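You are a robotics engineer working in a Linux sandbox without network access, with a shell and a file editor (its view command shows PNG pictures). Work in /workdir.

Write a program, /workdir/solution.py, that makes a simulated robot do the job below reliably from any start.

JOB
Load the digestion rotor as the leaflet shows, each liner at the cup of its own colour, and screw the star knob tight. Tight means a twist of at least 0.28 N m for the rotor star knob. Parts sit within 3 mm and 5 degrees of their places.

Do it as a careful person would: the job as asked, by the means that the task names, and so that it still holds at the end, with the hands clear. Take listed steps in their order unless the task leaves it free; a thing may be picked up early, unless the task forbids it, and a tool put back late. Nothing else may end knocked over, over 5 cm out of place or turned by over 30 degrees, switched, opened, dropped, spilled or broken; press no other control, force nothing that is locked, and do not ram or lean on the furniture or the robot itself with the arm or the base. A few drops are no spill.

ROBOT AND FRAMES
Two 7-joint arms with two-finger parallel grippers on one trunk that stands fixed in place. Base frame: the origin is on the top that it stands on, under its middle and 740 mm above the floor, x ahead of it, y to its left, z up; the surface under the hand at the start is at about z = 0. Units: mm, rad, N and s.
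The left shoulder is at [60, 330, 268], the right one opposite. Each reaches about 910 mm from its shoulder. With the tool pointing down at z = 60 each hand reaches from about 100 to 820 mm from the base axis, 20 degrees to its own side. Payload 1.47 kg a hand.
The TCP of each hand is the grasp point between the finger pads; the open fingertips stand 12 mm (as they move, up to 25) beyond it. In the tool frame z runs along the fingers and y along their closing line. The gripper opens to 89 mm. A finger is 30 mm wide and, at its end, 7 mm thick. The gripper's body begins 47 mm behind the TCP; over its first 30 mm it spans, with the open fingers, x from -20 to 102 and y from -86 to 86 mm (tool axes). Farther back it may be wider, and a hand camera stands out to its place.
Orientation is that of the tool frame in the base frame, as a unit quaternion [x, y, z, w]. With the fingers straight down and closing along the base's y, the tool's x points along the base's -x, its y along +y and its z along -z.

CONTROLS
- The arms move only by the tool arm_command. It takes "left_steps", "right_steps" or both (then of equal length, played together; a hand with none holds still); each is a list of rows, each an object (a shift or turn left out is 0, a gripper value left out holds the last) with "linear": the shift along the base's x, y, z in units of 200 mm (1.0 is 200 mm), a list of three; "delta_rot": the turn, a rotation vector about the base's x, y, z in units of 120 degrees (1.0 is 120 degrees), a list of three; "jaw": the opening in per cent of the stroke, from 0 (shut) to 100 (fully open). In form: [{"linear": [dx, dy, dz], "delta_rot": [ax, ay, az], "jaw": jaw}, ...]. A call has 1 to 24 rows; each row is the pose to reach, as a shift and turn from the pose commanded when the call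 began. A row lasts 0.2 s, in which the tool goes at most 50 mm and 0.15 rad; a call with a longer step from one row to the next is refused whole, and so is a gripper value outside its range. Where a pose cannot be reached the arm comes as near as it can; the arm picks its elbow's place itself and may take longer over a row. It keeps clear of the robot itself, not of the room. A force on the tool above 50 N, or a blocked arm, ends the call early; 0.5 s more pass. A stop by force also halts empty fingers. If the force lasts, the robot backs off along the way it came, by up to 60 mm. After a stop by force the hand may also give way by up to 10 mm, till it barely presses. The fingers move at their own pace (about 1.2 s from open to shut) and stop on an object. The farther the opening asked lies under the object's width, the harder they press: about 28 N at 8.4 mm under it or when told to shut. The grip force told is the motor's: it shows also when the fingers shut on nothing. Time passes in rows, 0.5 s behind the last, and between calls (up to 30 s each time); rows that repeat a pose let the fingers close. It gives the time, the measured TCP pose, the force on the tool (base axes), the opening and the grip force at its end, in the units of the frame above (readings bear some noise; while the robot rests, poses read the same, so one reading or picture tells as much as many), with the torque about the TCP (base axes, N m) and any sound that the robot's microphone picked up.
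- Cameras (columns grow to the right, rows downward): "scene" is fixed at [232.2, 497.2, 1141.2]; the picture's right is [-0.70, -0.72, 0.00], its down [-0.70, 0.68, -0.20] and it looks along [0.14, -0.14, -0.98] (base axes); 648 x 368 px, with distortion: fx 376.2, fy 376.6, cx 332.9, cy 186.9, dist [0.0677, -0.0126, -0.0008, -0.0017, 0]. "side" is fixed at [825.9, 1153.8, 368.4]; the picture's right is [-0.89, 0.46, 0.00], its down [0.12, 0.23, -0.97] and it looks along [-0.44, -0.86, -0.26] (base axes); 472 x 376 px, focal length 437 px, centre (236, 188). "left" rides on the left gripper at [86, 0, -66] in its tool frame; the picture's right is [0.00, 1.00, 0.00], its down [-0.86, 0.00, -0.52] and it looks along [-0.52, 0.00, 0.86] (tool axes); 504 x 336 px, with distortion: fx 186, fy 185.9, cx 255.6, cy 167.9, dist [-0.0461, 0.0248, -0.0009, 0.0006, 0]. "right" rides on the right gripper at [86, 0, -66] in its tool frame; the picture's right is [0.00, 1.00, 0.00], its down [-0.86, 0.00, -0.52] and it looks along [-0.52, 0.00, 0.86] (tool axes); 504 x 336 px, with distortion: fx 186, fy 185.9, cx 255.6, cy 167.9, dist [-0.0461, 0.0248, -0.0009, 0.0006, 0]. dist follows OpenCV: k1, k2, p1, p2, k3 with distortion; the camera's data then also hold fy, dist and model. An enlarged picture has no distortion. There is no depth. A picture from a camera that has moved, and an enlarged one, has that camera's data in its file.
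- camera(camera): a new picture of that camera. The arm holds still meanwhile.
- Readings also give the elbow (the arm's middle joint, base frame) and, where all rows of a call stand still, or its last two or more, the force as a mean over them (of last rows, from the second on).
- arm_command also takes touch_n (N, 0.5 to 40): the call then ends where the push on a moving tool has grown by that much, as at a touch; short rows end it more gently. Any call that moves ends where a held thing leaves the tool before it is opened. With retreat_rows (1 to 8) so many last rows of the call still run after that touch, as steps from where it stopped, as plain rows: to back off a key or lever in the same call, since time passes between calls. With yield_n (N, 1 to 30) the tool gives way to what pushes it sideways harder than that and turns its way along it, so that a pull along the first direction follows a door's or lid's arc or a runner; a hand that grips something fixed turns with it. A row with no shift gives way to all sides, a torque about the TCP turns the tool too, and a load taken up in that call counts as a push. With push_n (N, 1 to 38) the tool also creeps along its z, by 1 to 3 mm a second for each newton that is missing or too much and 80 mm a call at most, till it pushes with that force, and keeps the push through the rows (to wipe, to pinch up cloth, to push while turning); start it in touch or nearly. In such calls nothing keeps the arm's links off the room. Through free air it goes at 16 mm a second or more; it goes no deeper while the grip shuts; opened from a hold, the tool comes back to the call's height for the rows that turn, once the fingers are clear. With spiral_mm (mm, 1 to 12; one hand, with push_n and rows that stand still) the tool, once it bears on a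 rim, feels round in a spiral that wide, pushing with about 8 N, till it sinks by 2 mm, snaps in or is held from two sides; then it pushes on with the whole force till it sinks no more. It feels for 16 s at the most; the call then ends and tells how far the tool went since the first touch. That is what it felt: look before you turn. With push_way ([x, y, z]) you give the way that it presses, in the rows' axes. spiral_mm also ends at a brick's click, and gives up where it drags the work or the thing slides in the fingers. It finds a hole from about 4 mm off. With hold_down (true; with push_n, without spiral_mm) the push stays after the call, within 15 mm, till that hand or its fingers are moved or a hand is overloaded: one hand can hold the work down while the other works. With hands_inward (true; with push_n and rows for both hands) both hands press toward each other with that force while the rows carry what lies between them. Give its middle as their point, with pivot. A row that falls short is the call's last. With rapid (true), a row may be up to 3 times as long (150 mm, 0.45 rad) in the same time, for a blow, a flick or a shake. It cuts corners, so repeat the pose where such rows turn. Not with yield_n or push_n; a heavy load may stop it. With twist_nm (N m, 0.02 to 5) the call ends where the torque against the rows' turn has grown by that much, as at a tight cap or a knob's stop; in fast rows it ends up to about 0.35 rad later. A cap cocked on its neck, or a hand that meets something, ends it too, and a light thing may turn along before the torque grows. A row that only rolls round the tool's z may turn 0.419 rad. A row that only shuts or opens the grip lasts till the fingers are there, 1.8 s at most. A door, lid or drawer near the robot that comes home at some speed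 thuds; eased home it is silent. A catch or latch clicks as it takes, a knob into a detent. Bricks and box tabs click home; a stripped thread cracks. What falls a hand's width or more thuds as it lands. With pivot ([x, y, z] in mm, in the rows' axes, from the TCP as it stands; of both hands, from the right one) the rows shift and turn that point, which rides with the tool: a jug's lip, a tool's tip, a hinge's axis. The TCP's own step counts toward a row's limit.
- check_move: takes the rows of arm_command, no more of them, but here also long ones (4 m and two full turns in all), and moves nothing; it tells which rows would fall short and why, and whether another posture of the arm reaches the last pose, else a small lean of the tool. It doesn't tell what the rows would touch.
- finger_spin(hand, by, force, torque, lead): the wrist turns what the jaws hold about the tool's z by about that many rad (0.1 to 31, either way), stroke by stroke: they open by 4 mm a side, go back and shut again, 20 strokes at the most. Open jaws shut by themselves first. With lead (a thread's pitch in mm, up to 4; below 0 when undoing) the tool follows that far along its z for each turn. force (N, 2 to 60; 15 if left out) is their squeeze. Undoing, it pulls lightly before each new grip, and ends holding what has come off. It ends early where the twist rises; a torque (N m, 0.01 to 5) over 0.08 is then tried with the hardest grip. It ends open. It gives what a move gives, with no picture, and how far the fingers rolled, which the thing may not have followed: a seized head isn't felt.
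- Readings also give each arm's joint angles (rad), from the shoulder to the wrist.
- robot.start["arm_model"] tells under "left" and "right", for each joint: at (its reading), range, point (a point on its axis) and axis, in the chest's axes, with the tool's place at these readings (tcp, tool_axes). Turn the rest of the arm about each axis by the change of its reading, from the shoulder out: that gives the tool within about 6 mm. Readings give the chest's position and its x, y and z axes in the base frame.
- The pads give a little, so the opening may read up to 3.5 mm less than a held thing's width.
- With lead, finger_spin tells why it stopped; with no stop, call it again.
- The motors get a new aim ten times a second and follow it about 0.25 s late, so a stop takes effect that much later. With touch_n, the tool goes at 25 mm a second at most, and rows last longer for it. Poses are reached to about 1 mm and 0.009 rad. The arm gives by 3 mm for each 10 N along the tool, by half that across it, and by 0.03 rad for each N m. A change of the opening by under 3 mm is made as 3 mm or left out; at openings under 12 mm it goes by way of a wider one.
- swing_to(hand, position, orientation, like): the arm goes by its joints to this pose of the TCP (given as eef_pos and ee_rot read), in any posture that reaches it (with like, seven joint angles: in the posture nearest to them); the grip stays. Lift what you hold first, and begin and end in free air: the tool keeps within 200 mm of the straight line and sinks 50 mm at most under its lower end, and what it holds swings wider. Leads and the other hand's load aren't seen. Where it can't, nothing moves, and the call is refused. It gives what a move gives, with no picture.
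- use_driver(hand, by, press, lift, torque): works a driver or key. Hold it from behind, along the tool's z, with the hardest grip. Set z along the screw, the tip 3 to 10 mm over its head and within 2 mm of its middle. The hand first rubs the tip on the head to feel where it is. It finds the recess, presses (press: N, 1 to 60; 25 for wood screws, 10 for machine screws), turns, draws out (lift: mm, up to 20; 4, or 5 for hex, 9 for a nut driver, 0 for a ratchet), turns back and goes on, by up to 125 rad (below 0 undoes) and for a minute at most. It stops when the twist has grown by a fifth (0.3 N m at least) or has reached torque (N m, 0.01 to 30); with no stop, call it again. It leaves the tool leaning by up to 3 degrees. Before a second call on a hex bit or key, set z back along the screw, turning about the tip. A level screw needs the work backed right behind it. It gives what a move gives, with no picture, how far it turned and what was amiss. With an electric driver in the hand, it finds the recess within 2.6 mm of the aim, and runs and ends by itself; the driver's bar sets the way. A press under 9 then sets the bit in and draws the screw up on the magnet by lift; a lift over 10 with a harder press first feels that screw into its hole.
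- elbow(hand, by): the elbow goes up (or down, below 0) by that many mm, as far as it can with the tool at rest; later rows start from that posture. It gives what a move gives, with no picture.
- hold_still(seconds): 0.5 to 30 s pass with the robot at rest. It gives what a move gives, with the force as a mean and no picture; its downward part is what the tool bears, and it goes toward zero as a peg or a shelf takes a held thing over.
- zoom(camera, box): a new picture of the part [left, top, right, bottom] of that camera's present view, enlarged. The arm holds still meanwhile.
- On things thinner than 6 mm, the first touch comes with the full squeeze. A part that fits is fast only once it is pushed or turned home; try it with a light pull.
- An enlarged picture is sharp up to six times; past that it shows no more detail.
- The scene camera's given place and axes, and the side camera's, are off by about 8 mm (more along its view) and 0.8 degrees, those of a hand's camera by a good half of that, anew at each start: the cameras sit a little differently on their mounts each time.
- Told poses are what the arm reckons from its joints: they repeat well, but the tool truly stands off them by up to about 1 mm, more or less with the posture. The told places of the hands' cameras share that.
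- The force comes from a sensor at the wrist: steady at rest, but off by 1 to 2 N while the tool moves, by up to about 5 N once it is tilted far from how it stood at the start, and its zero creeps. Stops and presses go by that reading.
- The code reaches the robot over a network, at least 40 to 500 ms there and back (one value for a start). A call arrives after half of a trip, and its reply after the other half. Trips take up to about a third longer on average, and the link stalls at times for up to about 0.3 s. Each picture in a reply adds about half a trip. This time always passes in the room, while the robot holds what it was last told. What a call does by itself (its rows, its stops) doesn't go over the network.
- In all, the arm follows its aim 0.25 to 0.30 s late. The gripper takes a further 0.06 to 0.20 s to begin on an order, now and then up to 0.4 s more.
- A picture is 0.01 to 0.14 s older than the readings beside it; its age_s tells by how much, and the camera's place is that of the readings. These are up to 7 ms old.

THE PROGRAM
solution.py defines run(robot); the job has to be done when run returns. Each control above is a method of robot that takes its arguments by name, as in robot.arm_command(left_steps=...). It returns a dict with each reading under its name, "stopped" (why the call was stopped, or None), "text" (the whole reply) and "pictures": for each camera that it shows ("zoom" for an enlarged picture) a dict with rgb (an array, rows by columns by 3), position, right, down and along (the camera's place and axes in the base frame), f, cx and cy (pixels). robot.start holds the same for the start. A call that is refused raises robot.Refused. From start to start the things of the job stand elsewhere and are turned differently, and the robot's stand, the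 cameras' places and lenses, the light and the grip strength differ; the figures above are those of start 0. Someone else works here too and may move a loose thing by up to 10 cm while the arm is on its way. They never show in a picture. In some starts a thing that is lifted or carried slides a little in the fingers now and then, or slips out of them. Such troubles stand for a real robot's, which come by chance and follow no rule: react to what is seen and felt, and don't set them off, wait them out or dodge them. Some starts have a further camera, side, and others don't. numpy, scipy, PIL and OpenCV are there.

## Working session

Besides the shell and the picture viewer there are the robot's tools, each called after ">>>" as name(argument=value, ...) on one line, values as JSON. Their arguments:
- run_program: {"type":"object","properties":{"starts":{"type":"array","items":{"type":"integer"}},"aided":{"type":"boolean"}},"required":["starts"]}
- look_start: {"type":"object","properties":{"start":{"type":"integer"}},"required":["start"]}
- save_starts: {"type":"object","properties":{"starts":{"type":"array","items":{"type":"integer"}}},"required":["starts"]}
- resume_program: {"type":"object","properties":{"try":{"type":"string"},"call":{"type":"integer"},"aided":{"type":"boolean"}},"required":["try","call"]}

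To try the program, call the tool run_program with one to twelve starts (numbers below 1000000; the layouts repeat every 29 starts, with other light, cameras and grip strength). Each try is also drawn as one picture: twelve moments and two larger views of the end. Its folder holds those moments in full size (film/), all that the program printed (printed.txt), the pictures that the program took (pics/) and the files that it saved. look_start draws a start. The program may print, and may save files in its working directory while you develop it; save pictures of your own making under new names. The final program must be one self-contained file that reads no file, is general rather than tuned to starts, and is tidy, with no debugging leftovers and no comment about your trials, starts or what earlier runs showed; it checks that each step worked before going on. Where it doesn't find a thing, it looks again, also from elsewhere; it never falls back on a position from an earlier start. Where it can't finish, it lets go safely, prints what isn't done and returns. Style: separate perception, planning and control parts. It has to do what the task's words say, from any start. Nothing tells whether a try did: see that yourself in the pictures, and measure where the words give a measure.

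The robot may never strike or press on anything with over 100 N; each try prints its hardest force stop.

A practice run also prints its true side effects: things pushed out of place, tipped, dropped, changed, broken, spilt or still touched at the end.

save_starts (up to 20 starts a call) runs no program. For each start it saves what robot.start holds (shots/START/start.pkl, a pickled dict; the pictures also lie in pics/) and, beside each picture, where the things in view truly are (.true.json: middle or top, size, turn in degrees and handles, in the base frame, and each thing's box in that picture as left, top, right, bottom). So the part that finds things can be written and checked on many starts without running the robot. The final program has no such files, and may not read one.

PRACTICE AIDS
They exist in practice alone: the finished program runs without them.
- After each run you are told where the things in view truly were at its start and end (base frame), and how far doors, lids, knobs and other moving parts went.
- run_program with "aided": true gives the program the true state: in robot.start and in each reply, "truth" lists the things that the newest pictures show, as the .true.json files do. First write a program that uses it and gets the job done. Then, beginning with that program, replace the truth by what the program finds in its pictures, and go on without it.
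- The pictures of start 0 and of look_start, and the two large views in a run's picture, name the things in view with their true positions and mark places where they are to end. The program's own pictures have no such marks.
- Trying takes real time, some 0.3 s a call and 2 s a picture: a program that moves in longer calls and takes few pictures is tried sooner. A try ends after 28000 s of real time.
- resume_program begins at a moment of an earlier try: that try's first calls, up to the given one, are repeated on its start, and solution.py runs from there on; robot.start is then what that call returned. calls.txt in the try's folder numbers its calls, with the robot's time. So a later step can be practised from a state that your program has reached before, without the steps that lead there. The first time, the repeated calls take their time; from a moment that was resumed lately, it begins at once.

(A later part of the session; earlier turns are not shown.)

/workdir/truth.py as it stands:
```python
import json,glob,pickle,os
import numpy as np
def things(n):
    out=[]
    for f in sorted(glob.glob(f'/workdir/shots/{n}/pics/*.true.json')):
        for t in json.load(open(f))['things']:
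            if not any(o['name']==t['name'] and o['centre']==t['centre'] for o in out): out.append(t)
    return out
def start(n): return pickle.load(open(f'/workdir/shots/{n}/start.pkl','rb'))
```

View /workdir/view/lay0.png

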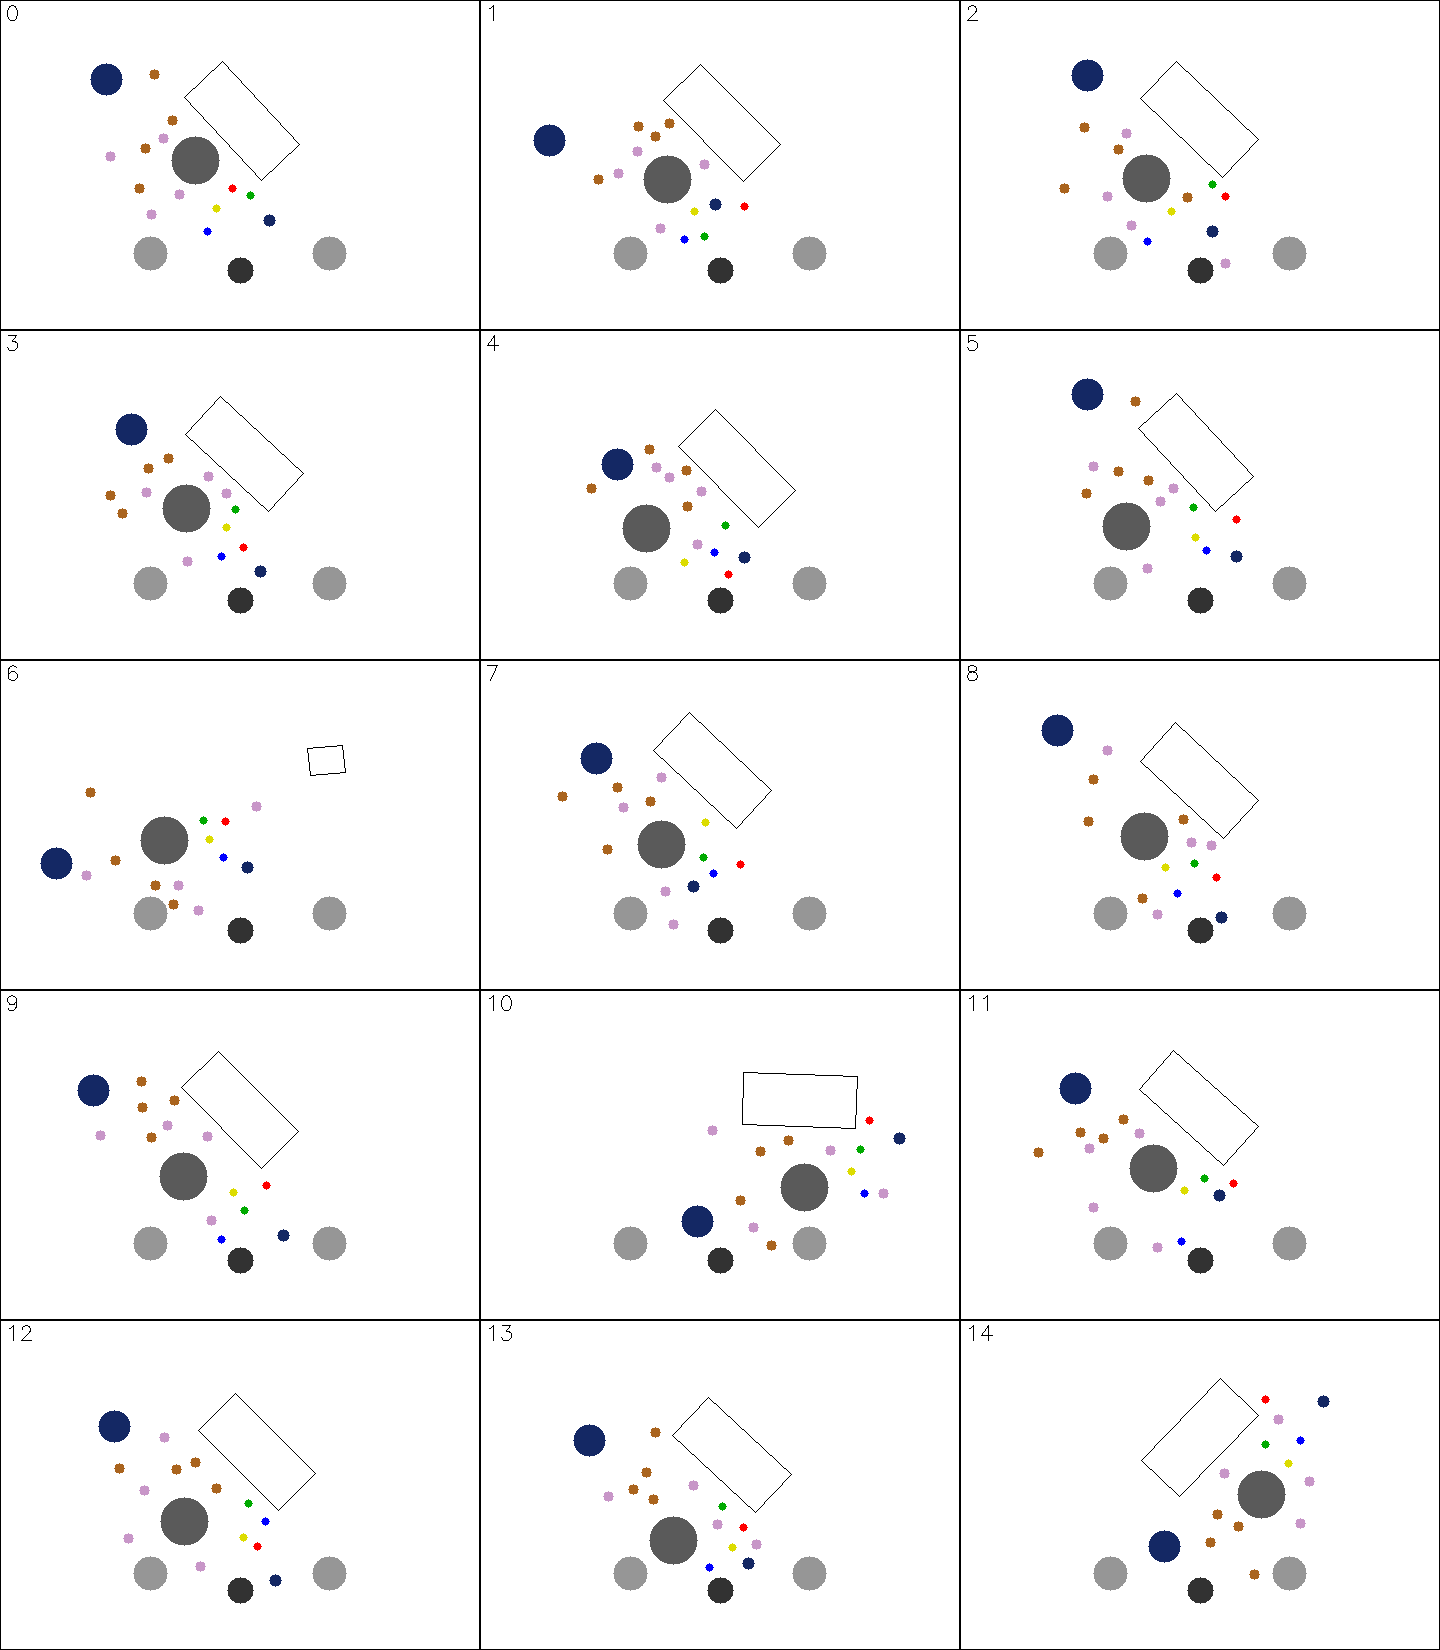

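View /workdir/view/lay1.png

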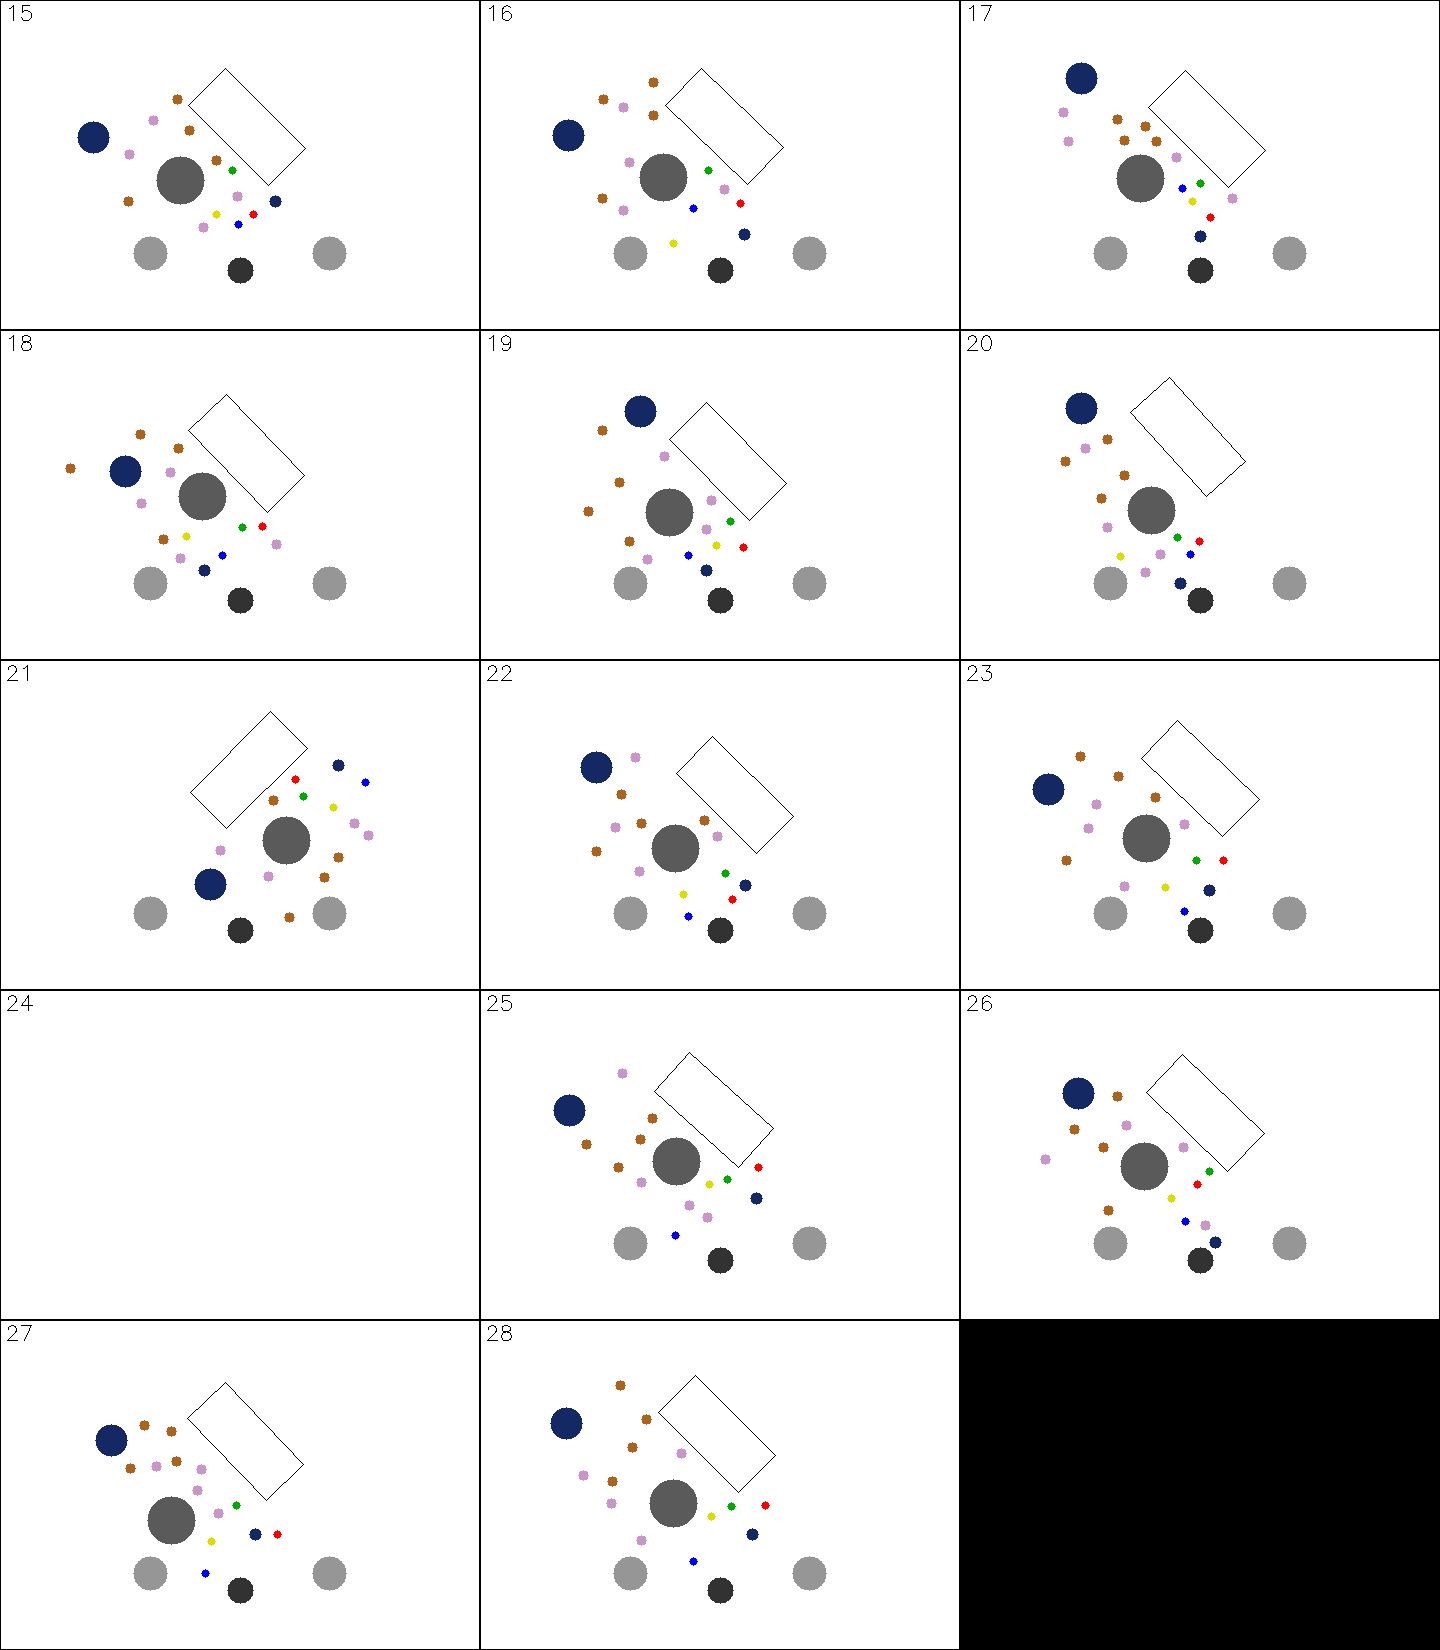

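```bash
cd /workdir; cat > solution.py <<'E'
import numpy as np, cv2, pickle
def run(robot):
    def save(name, r):
        for k,p in r['pictures'].items():
            print(name,k,{a:(b if a!='rgb' else b.shape) for a,b in p.items()})
            cv2.imwrite(f'{name}_{k}.png',p['rgb'][...,::-1])
    print([a for a in dir(robot) if not a.startswith('_')])
    r=robot.arm_command(right_steps=[{'linear':[0,-0.2*i,0.02*i]} for i in range(1,9)])
    print(r['text']); print(list(r['pictures']))
    save('leaf',robot.zoom(camera='scene',box=[300,0,480,115]))
    save('leafa',robot.zoom(camera='scene',box=[300,15,395,68]))
    save('leafb',robot.zoom(camera='scene',box=[380,15,475,68]))
    save('leafc',robot.zoom(camera='scene',box=[300,62,395,115]))
    save('leafd',robot.zoom(camera='scene',box=[380,62,475,115]))
    save('s1',robot.zoom(camera='side',box=[60,200,200,340]))
    save('s2',robot.zoom(camera='side',box=[170,140,290,240]))
    save('s3',robot.zoom(camera='side',box=[240,190,330,280]))
    r=robot.zoom(camera='left',box=[120,0,260,140]); print(r['text'])
    save('l1',r)
E
```

```text
(no output)
```

>>> run_program(starts=[0])

```text
start 0: the program ran to its end; ended at 6 s after 10 calls; force stops 1, the hardest at 52 N; side effects: none; picture: runs/003_start0/film.png
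truly, at the start (base frame, mm): digestion rotor middle [406.0, 163.0, 84.0], turned 47.0 degrees; pressure sleeve middle [552.0, 249.0, 42.0], turned -98.0 degrees; red banded liner middle [303.0, 27.0, 52.0], turned 50.0 degrees; liner lid middle [488.0, 283.0, 14.0], turned -3.0 degrees; pressure sleeve middle [302.0, 374.0, 42.0], turned -142.0 degrees; yellow banded liner middle [229.0, 87.0, 52.0], turned -11.0 degrees; liner lid middle [419.0, 478.0, 14.0], turned 6.0 degrees; pressure sleeve middle [450.0, 351.0, 42.0], turned -161.0 degrees; green banded liner middle [277.0, -40.0, 52.0], turned -52.0 degrees; liner lid middle [206.0, 327.0, 14.0], turned 115.0 degrees; pressure sleeve middle [725.0, 315.0, 42.0], turned -88.0 degrees; blue banded liner middle [143.0, 120.0, 52.0], turned 31.0 degrees; liner lid middle [280.0, 224.0, 14.0], turned 34.0 degrees; rotor clamping cross middle [706.0, 495.0, 15.0], turned 27.0 degrees; rotor star knob middle [183.0, -108.0, 11.0], turned 150.0 degrees; leaflet middle [552.0, -7.0, 133.0], turned -137.0 degrees
truly, at the end (base frame, mm): digestion rotor middle [406.0, 163.0, 84.0], turned 47.0 degrees; pressure sleeve middle [552.0, 249.0, 42.0], turned -98.0 degrees; red banded liner middle [303.0, 27.0, 52.0], turned 50.0 degrees; liner lid middle [488.0, 283.0, 14.0], turned -3.0 degrees; pressure sleeve middle [302.0, 374.0, 42.0], turned -142.0 degrees; yellow banded liner middle [229.0, 87.0, 52.0], turned -11.0 degrees; liner lid middle [419.0, 478.0, 14.0], turned 6.0 degrees; pressure sleeve middle [450.0, 351.0, 42.0], turned -161.0 degrees; green banded liner middle [277.0, -40.0, 52.0], turned -52.0 degrees; liner lid middle [206.0, 327.0, 14.0], turned 115.0 degrees; pressure sleeve middle [725.0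, 315.0, 42.0], turned -88.0 degrees; blue banded liner middle [143.0, 120.0, 52.0], turned 31.0 degrees; liner lid middle [280.0, 224.0, 14.0], turned 34.0 degrees; rotor clamping cross middle [706.0, 495.0, 15.0], turned 27.0 degrees; rotor star knob middle [183.0, -108.0, 11.0], turned 150.0 degrees; leaflet middle [552.0, -7.0, 133.0], turned -137.0 degrees
); the commanded pose is now the measured one
[]
leaf zoom {'position': array([ 232.2,  497.2, 1141.2]), 'right': array([-0.6963, -0.7177,  0.    ]), 'down': array([-0.7037,  0.6827, -0.1966]), 'along': array([ 0.1411, -0.1369, -0.9805]), 'f': 1244.1, 'cx': 137.3, 'cy': 606.8, 'age_s': 0.054, 'rgb': (372, 648, 3)}
leafa zoom {'position': array([ 232.2,  497.2, 1141.2]), 'right': array([-0.6963, -0.7177,  0.    ]), 'down': array([-0.7037,  0.6827, -0.1966]), 'along': array([ 0.1411, -0.1369, -0.9805]), 'f': 2584.9, 'cx': 223.9, 'cy': 1172.2, 'age_s': 0.094, 'rgb': (372, 648, 3)}
leafb zoom {'position': array([ 232.2,  497.2, 1141.2]), 'right': array([-0.6963, -0.7177,  0.    ]), 'down': array([-0.7037,  0.6827, -0.1966]), 'along': array([ 0.1411, -0.1369, -0.9805]), 'f': 2604.6, 'cx': -322.7, 'cy': 1176.6, 'age_s': 0.067, 'rgb': (372, 648, 3)}
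leafc zoom {'position': array([ 232.2,  497.2, 1141.2]), 'right': array([-0.6963, -0.7177,  0.    ]), 'down': array([-0.7037,  0.6827, -0.1966]), 'along': array([ 0.1411, -0.1369, -0.9805]), 'f': 2576.2, 'cx': 224.2, 'cy': 854.7, 'age_s': 0.107, 'rgb': (372, 648, 3)}
leafd zoom {'position': array([ 232.2,  497.2, 1141.2]), 'right': array([-0.6963, -0.7177,  0.    ]), 'down': array([-0.7037,  0.6827, -0.1966]), 'along': array([ 0.1411, -0.1369, -0.9805]), 'f': 2593.6, 'cx': -322.4, 'cy': 857.3, 'age_s': 0.09, 'rgb': (372, 648, 3)}
s1 zoom {'position': array([ 825.9, 1153.8,  368.4]), 'right': array([-0.889 ,  0.4579,  0.    ]), 'down': array([ 0.1174,  0.2279, -0.9666]), 'along': array([-0.4426, -0.8593, -0.2564]), 'f': 1173.7, 'cx': 520.7, 'cy': -32.2, 'age_s': 0.054, 'rgb': (376, 472, 3)}
s2 zoom {'position': array([ 825.9, 1153.8,  368.4]), 'right': array([-0.889 ,  0.4579,  0.    ]), 'down': array([ 0.1174,  0.2279, -0.9666]), 'along': array([-0.4426, -0.8593, -0.2564]), 'f': 1643.2, 'cx': 258.6, 'cy': 180.5, 'age_s': 0.084, 'rgb': (376, 472, 3)}
s3 zoom {'position': array([ 825.9, 1153.8,  368.4]), 'right': array([-0.889 ,  0.4579,  0.    ]), 'down': array([ 0.1174,  0.2279, -0.9666]), 'along': array([-0.4426, -0.8593, -0.2564]), 'f': 1825.8, 'cx': 31.3, 'cy': -8.4, 'age_s': 0.047, 'rgb': (376, 472, 3)}
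2.31 times; it has an f, cx and cy of its own
l1 zoom {'position': array([279.1, 526.9, 405.5]), 'right': array([-4.e-04,  1.e+00,  4.e-04]), 'down': array([8.56e-01, 2.00e-04, 5.17e-01]), 'along': array([ 5.17e-01,  6.00e-04, -8.56e-01]), 'f': 430.5, 'cx': 407.2, 'cy': 396.2, 'age_s': 0.043, 'rgb': (332, 504, 3)}
```

```bash
cd /workdir; ls runs/003_start0 runs/003_start0/*; head -30 runs/003_start0/printed.txt | cut -c1-600; cat runs/003_start0/calls.txt | cut -c1-300
```

```text
runs/003_start0/calls.txt
runs/003_start0/film.png
runs/003_start0/l1_zoom.png
runs/003_start0/leaf_zoom.png
runs/003_start0/leafa_zoom.png
runs/003_start0/leafb_zoom.png
runs/003_start0/leafc_zoom.png
runs/003_start0/leafd_zoom.png
runs/003_start0/printed.txt
runs/003_start0/s1_zoom.png
runs/003_start0/s2_zoom.png
runs/003_start0/s3_zoom.png
runs/003_start0/solution.py

runs/003_start0:
calls.txt
film
film.png
l1_zoom.png
leaf_zoom.png
leafa_zoom.png
leafb_zoom.png
leafc_zoom.png
leafd_zoom.png
pics
printed.txt
s1_zoom.png
s2_zoom.png
s3_zoom.png
solution.py

runs/003_start0/film:
00_0s.png
01_0s.png
02_0s.png
03_5s.png
04_5s.png
05_5s.png
06_5s.png
07_5s.png
08_5s.png
09_6s.png
10_6s.png
11_6s.png

runs/003_start0/pics:
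000_left.json
000_left.png
000_right.json
000_right.png
000_scene.json
000_scene.png
000_side.json
000_side.png
002_zoom.json
002_zoom.png
003_zoom.json
003_zoom.png
004_zoom.json
004_zoom.png
005_zoom.json
005_zoom.png
006_zoom.json
006_zoom.png
007_zoom.json
007_zoom.png
008_zoom.json
008_zoom.png
010_zoom.json
010_zoom.png
011_zoom.json
011_zoom.png
['Refused', 'start']
time: 2.3
left_eef_pos: [366.2, 525.9, 338.8]
left_ee_rot: [0.0, 1.0, 0.0, 0.0]
left_contact_force: [-0.1, 0.1, -0.1]
left_moment: [-0.02, -0.02, -0.01]
left_finger_gap: 88.8
left_finger_force: 0.0
left_joint angles: [-0.745, -0.394, 0.14, 2.107, 0.054, 1.426, 2.519]
left_elbow: [17.9, 281.1, 559.0]
right_eef_pos: [455.5, -231.8, 341.1]
right_ee_rot: [-0.017, 1.0, -0.017, 0.007]
right_contact_force: [0.1, 0.1, -0.6]
right_moment: [0.01, 0.03, 0.01]
right_finger_gap: 85.5
right_finger_force: 1.7
right_joint angles: [0.314, -0.246, -0.044, 1.974, -0.047, 1.407, -2.896]
right_elbow: [41.0, -338.9, 564.9]
right joints allow a turn about the tool's z of: [6.109, -0.175]
chest position: [0.1, 0.0, 267.9]
chest axes: [[1.0, -0.0001, 0.0], [0.0001, 1.0, 0.0], [0.0, 0.0, 1.0]]
stops so far: 1, the hardest at 52 N
stopped in row 8 (right hand): the force on the tool passed its limit at 52 N (the readings are from after the stop); the commanded pose is now the measured one
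[]
leaf zoom {'position': array([ 232.2,  497.2, 1141.2]), 'right': array([-0.6963, -0.7177,  0.    ]), 'down': array([-0.7037,  0.6827, -0.1966]), 'along': array([ 0.1411, -0.1369, -0.9805]), 'f': 1244.1, 'cx': 137.3, 'cy': 606.8, 'age_s': 0.054, 'rgb': (372, 648, 3)}
leafa zoom {'position': array([ 232.2,  497.2, 1141.2]), 'right': array([-0.6963, -0.7177,  0.    ]), 'down': array([-0.7037,  0.6827, -0.1966]), 'along': array([ 0.1411, -0.1369, -0.9805]), 'f': 2584.9, 'cx': 223.9, 'cy': 1172.2, 'age_s': 0.094, 'rgb': (372, 648, 3)}
leafb zoom {'position': array([ 232.2,  497.2, 1141.2]), 'right': array([-0.6963, -0.7177,  0.    ]), 'down': array([-0.7037,  0.6827, -0.1966]), 'along': array([ 0.1411, -0.1369, -0.9805]), 'f': 2604.6, 'cx': -322.7, 'cy': 1176.6, 'age_s': 0.067, 'rgb': (372, 648, 3)}
leafc zoom {'position': array([ 232.2,  497.2, 1141.2]), 'right': array([-0.6963, -0.7177,  0.    ]), 'down': array([-0.7037,  0.6827, -0.1966]), 'along': array([ 0.1411, -0.1369, -0.9805]), 'f': 2576.2, 'cx': 224.2, 'cy': 854.7, 'age_s': 0.107, 'rgb': (372, 648, 3)}
leafd zoom {'position': array([ 232.2,  497.2, 1141.2]), 'right': array([-0.6963, -0.7177,  0.    ]), 'down': array([-0.7037,  0.6827, -0.1966]), 'along': array([ 0.1411, -0.1369, -0.9805]), 'f': 2593.6, 'cx': -322.4, 'cy': 857.3, 'age_s': 0.09, 'rgb': (372, 648, 3)}
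s1 zoom {'position': array([ 825.9, 1153.8,  368.4]), 'right': array([-0.889 ,  0.4579,  0.    ]), 'down': array([ 0.1174,  0.2279, -0.9666]), 'along': array([-0.4426, -0.8593, -0.2564]), 'f': 1173.7, 'cx': 520.7, 'cy': -32.2, 'age_s': 0.054, 'rgb': (376, 472, 3)}
1 2.3 s arm_command
2 2.6 s zoom
3 3.0 s zoom
4 3.5 s zoom
5 3.9 s zoom
6 4.3 s zoom
7 4.9 s zoom
8 5.3 s zoom
9 5.7 s zoom
10 6.2 s zoom
```

View /workdir/runs/003_start0/film.png

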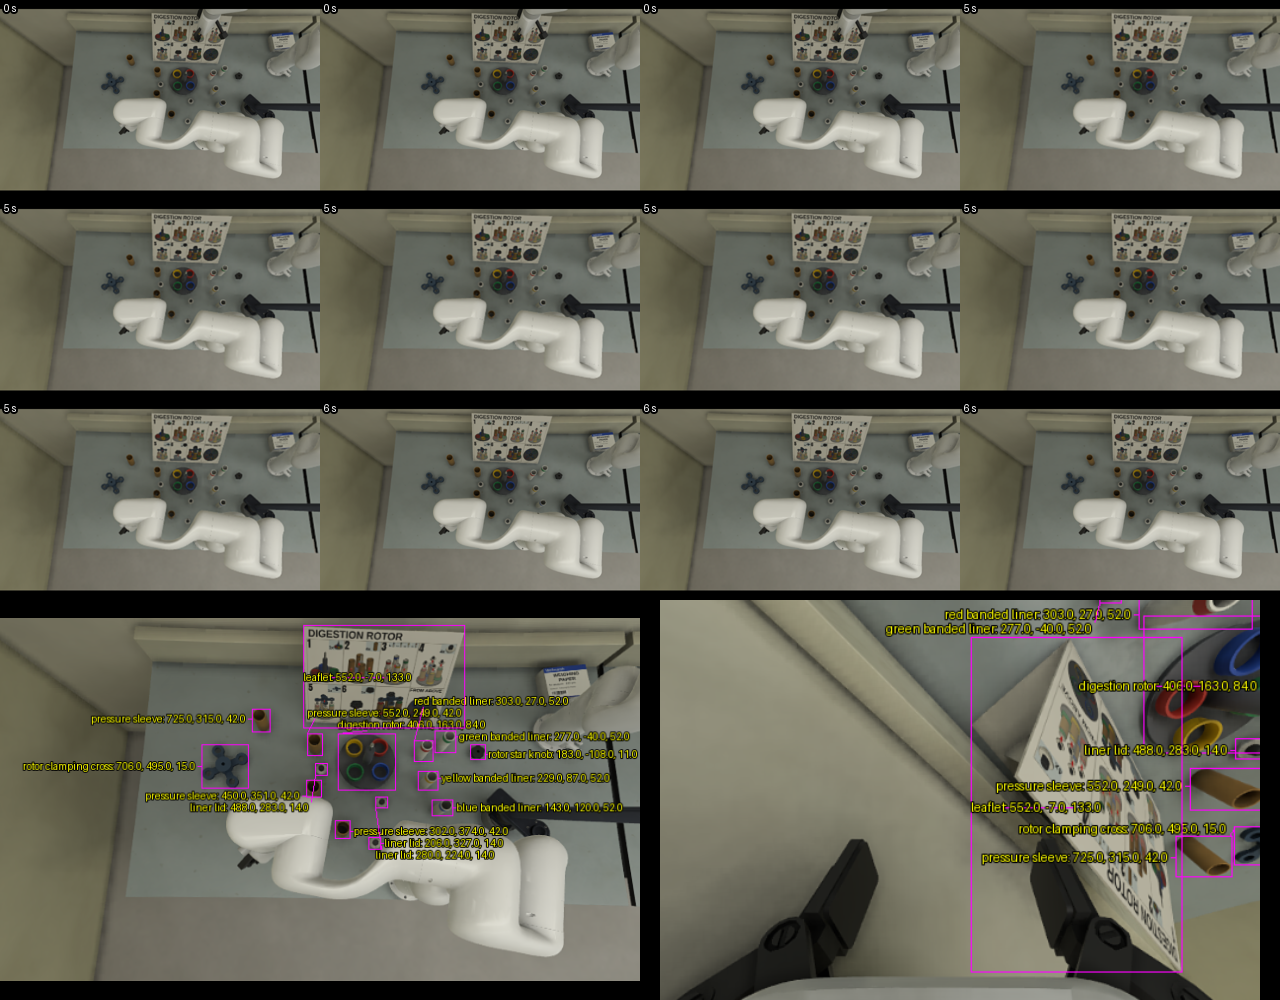

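```bash
cd /workdir/runs/003_start0; python3 -c "
import cv2,numpy as np
r=lambda n:cv2.imread(n+'_zoom.png')
cv2.imwrite('/workdir/view/leaf.png',np.clip(np.vstack([np.hstack([r('leafa'),r('leafb')]),np.hstack([r('leafc'),r('leafd')])])*1.4,0,255))
a=np.hstack([r('s1'),r('s2'),r('s3')]); cv2.imwrite('/workdir/view/parts.png',a)
"
```

```text
[ WARN:0@0.054] global loadsave.cpp:1063 imwrite_ Unsupported depth image for selected encoder is fallbacked to CV_8U.
```

View /workdir/view/leaf.png

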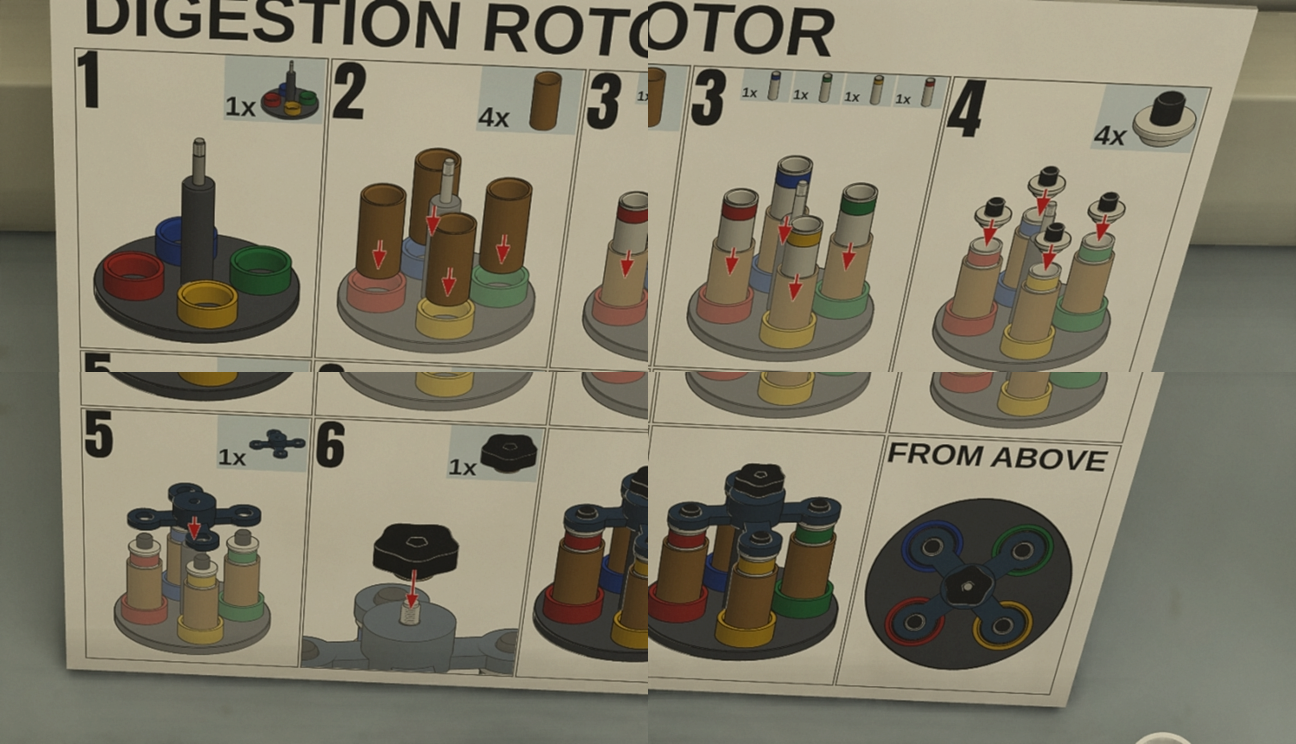

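View /workdir/view/parts.png

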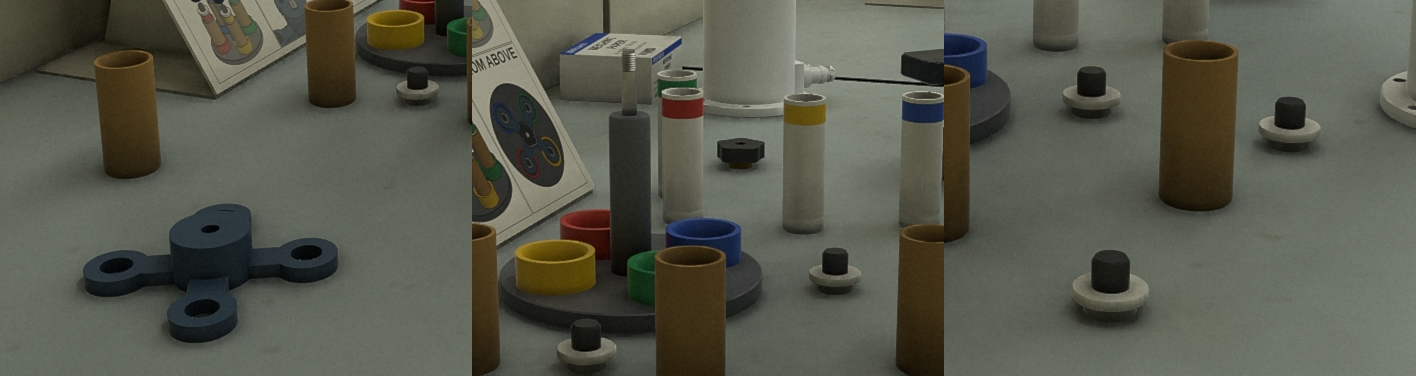

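```bash
cd /workdir; python3 -c "
import cv2, numpy as np
def sheet(name,ids,cam,cols):
    ims=[cv2.resize(cv2.imread(f'/workdir/shots/{i}/pics/000_{cam}.png'),(648,368) if cam=='scene' else (472,376)) for i in ids]
    cv2.imwrite(f'/workdir/view/{name}.png',np.vstack([np.hstack(ims[i:i+cols]) for i in range(0,len(ims),cols)]))
sheet('a',[13,14,21,35,39,29],'scene',2)
sheet('b',[1,6,10,13,14,21],'side',3)
from truth import *
for n in range(29):
    if n==24: continue
    T=things(n)
    r=[t for t in T if t['name']=='digestion rotor'][0]
    side=1 if r['centre'][1]>0 else -1
    P=[t for t in T if t['name'] not in('leaflet','weighing paper box','digestion rotor')]
    d=lambda t,c:np.hypot(t['centre'][0]-c[0],t['centre'][1]-c[1])
    near=sorted((round(d(t,(60,330*side))),t['name'].split()[-1]) for t in P)
    pole=sorted((round(d(t,(0,0))),t['name'].split()[-1]) for t in P)
    mm=min(d(a,b['centre']) for a in P for b in P if a is not b)
    print(n,'rotor',round(d(r,(60,330*side))),near[:3],near[-1],'pole',pole[0],'minpair',round(mm),'min to rotor',round(min(d(t,r['centre']) for t in P)),'max',round(max(d(t,r['centre']) for t in P)))
"
```

```text
0 rotor 384 [(146, 'lid'), (226, 'liner'), (244, 'lid')] (667, 'cross') pole (187, 'liner') minpair 72 min to rotor 140 max 447
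1 rotor 307 [(143, 'lid'), (204, 'liner'), (280, 'liner')] (516, 'cross') pole (136, 'liner') minpair 69 min to rotor 145 max 461
2 rotor 309 [(128, 'lid'), (145, 'liner'), (212, 'lid')] (666, 'cross') pole (98, 'lid') minpair 68 min to rotor 149 max 439
3 rotor 309 [(157, 'lid'), (280, 'sleeve'), (281, 'liner')] (575, 'cross') pole (132, 'knob') minpair 69 min to rotor 144 max 360
4 rotor 211 [(214, 'liner'), (286, 'lid'), (330, 'liner')] (504, 'sleeve') pole (100, 'liner') minpair 60 min to rotor 174 max 377
5 rotor 220 [(148, 'lid'), (346, 'sleeve'), (357, 'lid')] (706, 'cross') pole (184, 'liner') minpair 63 min to rotor 157 max 508
6 rotor 277 [(92, 'sleeve'), (108, 'sleeve'), (146, 'lid')] (558, 'lid') pole (170, 'lid') minpair 71 min to rotor 161 max 408
7 rotor 279 [(153, 'lid'), (161, 'lid'), (252, 'sleeve')] (590, 'cross') pole (175, 'lid') minpair 69 min to rotor 164 max 407
8 rotor 314 [(131, 'sleeve'), (173, 'lid'), (258, 'liner')] (707, 'cross') pole (91, 'knob') minpair 76 min to rotor 139 max 506
9 rotor 276 [(240, 'lid'), (261, 'liner'), (361, 'liner')] (606, 'cross') pole (102, 'liner') minpair 78 min to rotor 173 max 462
10 rotor 210 [(139, 'sleeve'), (213, 'lid'), (278, 'liner')] (551, 'lid') pole (164, 'cross') minpair 69 min to rotor 167 max 417
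11 rotor 320 [(147, 'lid'), (173, 'lid'), (260, 'liner')] (590, 'cross') pole (98, 'liner') minpair 64 min to rotor 140 max 430
12 rotor 230 [(156, 'lid'), (185, 'lid'), (311, 'lid')] (562, 'cross') pole (137, 'knob') minpair 60 min to rotor 170 max 438
13 rotor 199 [(286, 'sleeve'), (292, 'liner'), (299, 'lid')] (532, 'sleeve') pole (94, 'liner') minpair 69 min to rotor 167 max 483
14 rotor 312 [(128, 'sleeve'), (191, 'lid'), (257, 'sleeve')] (653, 'liner') pole (181, 'sleeve') minpair 89 min to rotor 150 max 412
15 rotor 294 [(210, 'sleeve'), (217, 'lid'), (282, 'liner')] (580, 'sleeve') pole (169, 'liner') minpair 66 min to rotor 153 max 360
16 rotor 305 [(163, 'lid'), (164, 'liner'), (228, 'sleeve')] (639, 'sleeve') pole (160, 'knob') minpair 79 min to rotor 136 max 384
17 rotor 299 [(339, 'knob'), (358, 'liner'), (360, 'liner')] (660, 'cross') pole (125, 'knob') minpair 59 min to rotor 149 max 431
18 rotor 374 [(143, 'lid'), (171, 'sleeve'), (205, 'knob')] (555, 'sleeve') pole (170, 'knob') minpair 75 min to rotor 151 max 498
19 rotor 299 [(107, 'lid'), (157, 'sleeve'), (237, 'liner')] (641, 'cross') pole (121, 'knob') minpair 68 min to rotor 152 max 392
20 rotor 312 [(107, 'liner'), (133, 'lid'), (208, 'lid')] (660, 'cross') pole (93, 'knob') minpair 58 min to rotor 139 max 461
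21 rotor 313 [(137, 'sleeve'), (147, 'sleeve'), (211, 'sleeve')] (550, 'knob') pole (189, 'sleeve') minpair 68 min to rotor 149 max 365
22 rotor 293 [(160, 'lid'), (207, 'liner'), (215, 'liner')] (578, 'lid') pole (121, 'liner') minpair 71 min to rotor 147 max 418
23 rotor 309 [(114, 'lid'), (225, 'liner'), (256, 'sleeve')] (593, 'sleeve') pole (89, 'liner') minpair 91 min to rotor 151 max 407
25 rotor 349 [(170, 'liner'), (229, 'lid'), (261, 'lid')] (630, 'lid') pole (163, 'lid') minpair 70 min to rotor 146 max 441
26 rotor 313 [(123, 'sleeve'), (279, 'liner'), (290, 'liner')] (571, 'cross') pole (87, 'knob') minpair 64 min to rotor 156 max 386
27 rotor 212 [(202, 'liner'), (254, 'liner'), (334, 'lid')] (552, 'sleeve') pole (142, 'liner') minpair 74 min to rotor 144 max 397
28 rotor 303 [(130, 'lid'), (237, 'liner'), (270, 'lid')] (697, 'sleeve') pole (144, 'liner') minpair 83 min to rotor 152 max 494
```

View /workdir/view/a.png

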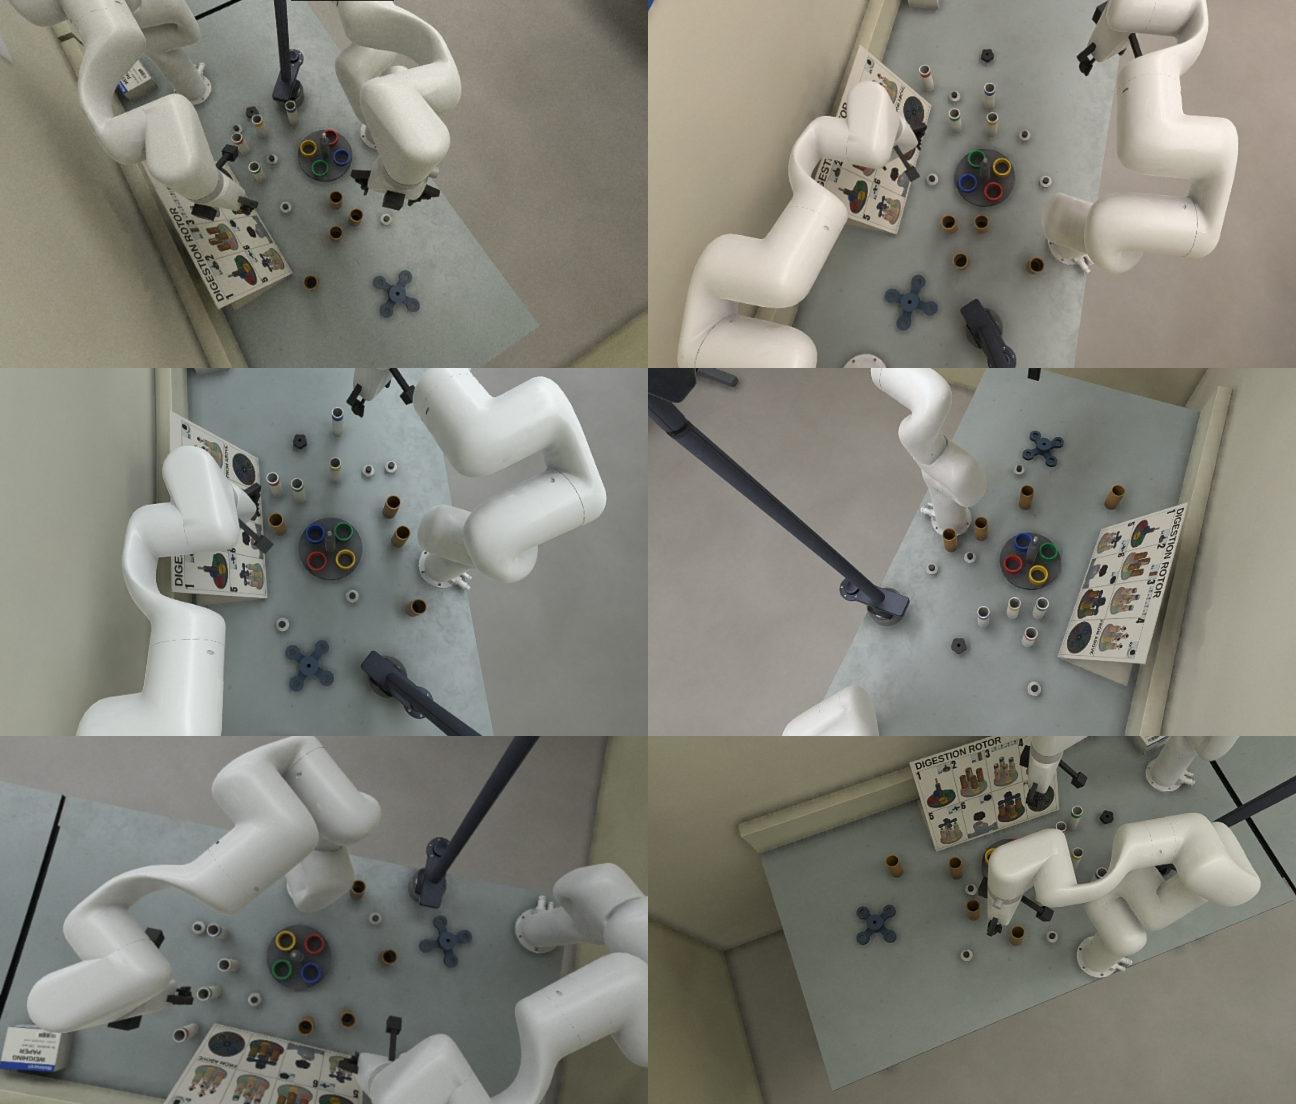

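View /workdir/view/b.png

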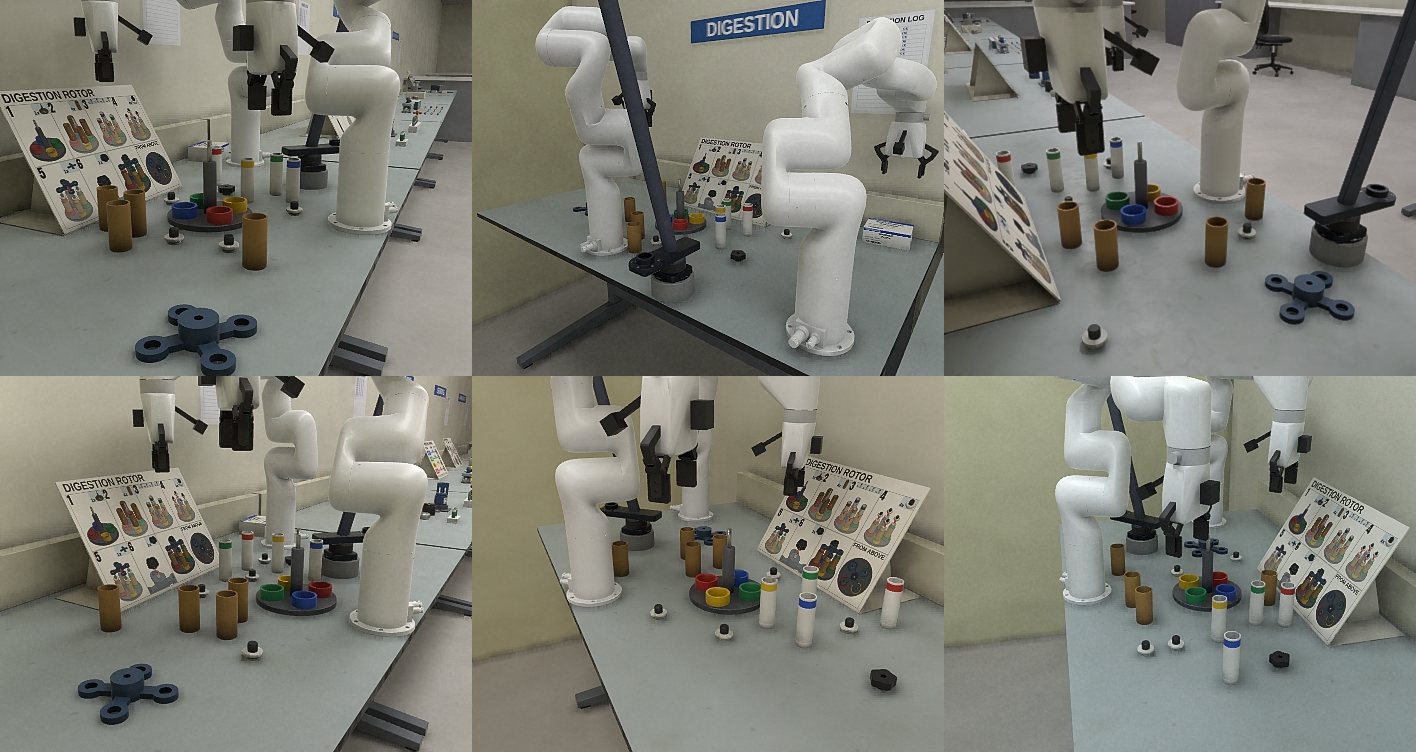

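```bash
cd /workdir; cat > explore_lib.py <<'E'
import numpy as np, cv2, pickle
from scipy.spatial.transform import Rotation as Rot
def down(yaw):
    # tool pointing down, tool x at heading yaw
    c,s=np.cos(yaw),np.sin(yaw)
    return np.array([[c,s,0],[s,-c,0],[0,0,-1.]])
def project(p,X):
    X=np.atleast_2d(X)-p['position']
    z=X@p['along']; x=X@p['right']/z; y=X@p['down']/z
    if 'dist' in p:
        k1,k2,p1,p2,k3=p['dist']; r2=x*x+y*y; g=1+k1*r2+k2*r2*r2+k3*r2**3
        x,y=x*g+2*p1*x*y+p2*(r2+2*x*x), y*g+p1*(r2+2*y*y)+2*p2*x*y
    return np.stack([p['f']*x+p['cx'],p.get('fy',p['f'])*y+p['cy']],-1)
class X:
    def __init__(s,robot):
        s.r=robot; s.last=robot.start; s.log=[]
    def pose(s,h): return np.array(s.last[h+'_eef_pos']),Rot.from_quat(s.last[h+'_ee_rot']).as_matrix()
    def rows(s,h,p,R=None,jaw=None,step=45,turn=None):
        p0,R0=s.pose(h); R=R0 if R is None else R
        d=np.array(p)-p0; rv=Rot.from_matrix(R@R0.T).as_rotvec()
        if turn is not None: rv=np.array([0,0,turn])
        n=int(max(1,np.ceil(np.linalg.norm(d)/step),np.ceil(np.linalg.norm(rv)/0.14)))
        out=[]
        for i in range(1,n+1):
            row={'linear':list(d*i/n/200),'delta_rot':list(rv*i/n/np.radians(120))}
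            if jaw is not None: row['jaw']=jaw
            out.append(row)
        return out
    def go(s,h,p,R=None,jaw=None,step=45,**k):
        for _ in range(4):
            rows=s.rows(h,p,R,jaw,step)
            s.last=s.r.arm_command(**{h+'_steps':rows[:24]},**k)
            if s.last['stopped']: print('STOP',s.last['stopped']); break
            if len(rows)<=24: break
        return s.last
    def jaw(s,h,j):
        s.last=s.r.arm_command(**{h+'_steps':[{'jaw':j}]}); return s.last
    def cam(s,c,name):
        r=s.r.camera(camera=c); p=r['pictures'][c]; s.keep(name,p,r); return p
    def keep(s,name,p,r):
        cv2.imwrite(name+'.png',p['rgb'][...,::-1]); pickle.dump((p,{k:v for k,v in s.last.items() if k!='pictures'},r.get('truth')),open(name+'.pkl','wb'))
    def zoom_at(s,c,ref,pts,name,pad=2):
        uv=project(ref,pts); h,w=ref['rgb'].shape[:2]
        box=[max(0,uv[:,0].min()-pad),max(0,uv[:,1].min()-pad),min(w,uv[:,0].max()+pad),min(h,uv[:,1].max()+pad)]
        r=s.r.zoom(camera=c,box=[int(round(b)) for b in box]); s.keep(name,r['pictures']['zoom'],r); return r['pictures']['zoom']
def cube(c,hx,hy,hz):
    return np.array(c)+np.array([[i*hx,j*hy,k*hz] for i in(-1,1) for j in(-1,1) for k in(-1,1)])
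E
cat > main.py <<'E'
def run(robot):
    x=X(robot); side=robot.start['pictures']['side']
    P=np.array([450,560,300.])
    a=np.arctan2(*(side['position'][:2]-P[:2])[::-1])
    for nm,yaw in (('side',a+np.pi/2),('back',a+np.pi)):
        x.go('left',P,down(yaw)); print(x.last['text'])
        for j in (100,60,45,20,0):
            x.jaw('left',j); print(j,x.last['left_finger_gap'],x.last['left_finger_force'],x.last['time'])
            x.zoom_at('side',side,cube(P+[0,0,35],60,60,70),f'{nm}{j}')
            if nm=='side': x.cam('left',f'self{j}')
        x.jaw('left',100)
        x.zoom_at('side',side,cube(P+[0,0,150],120,120,180),f'{nm}_all')
    p,R=x.pose('left')
    for tgt in ([160,330,60],[220,330,60],[60,20,60],[1000,330,60]):
        d=np.array(tgt)-p
        r=robot.check_move(left_steps=[{'linear':list(d/200*[1,1,0])},{'linear':list(d/200)}]); print('CHECK',tgt,{k:v for k,v in r.items()})
    r=robot.elbow(hand='left',by=-30); print(r['text'])
    r=robot.hold_still(seconds=0.5); print(r)
E
cat explore_lib.py main.py > solution.py
```

```text
(no output)
```

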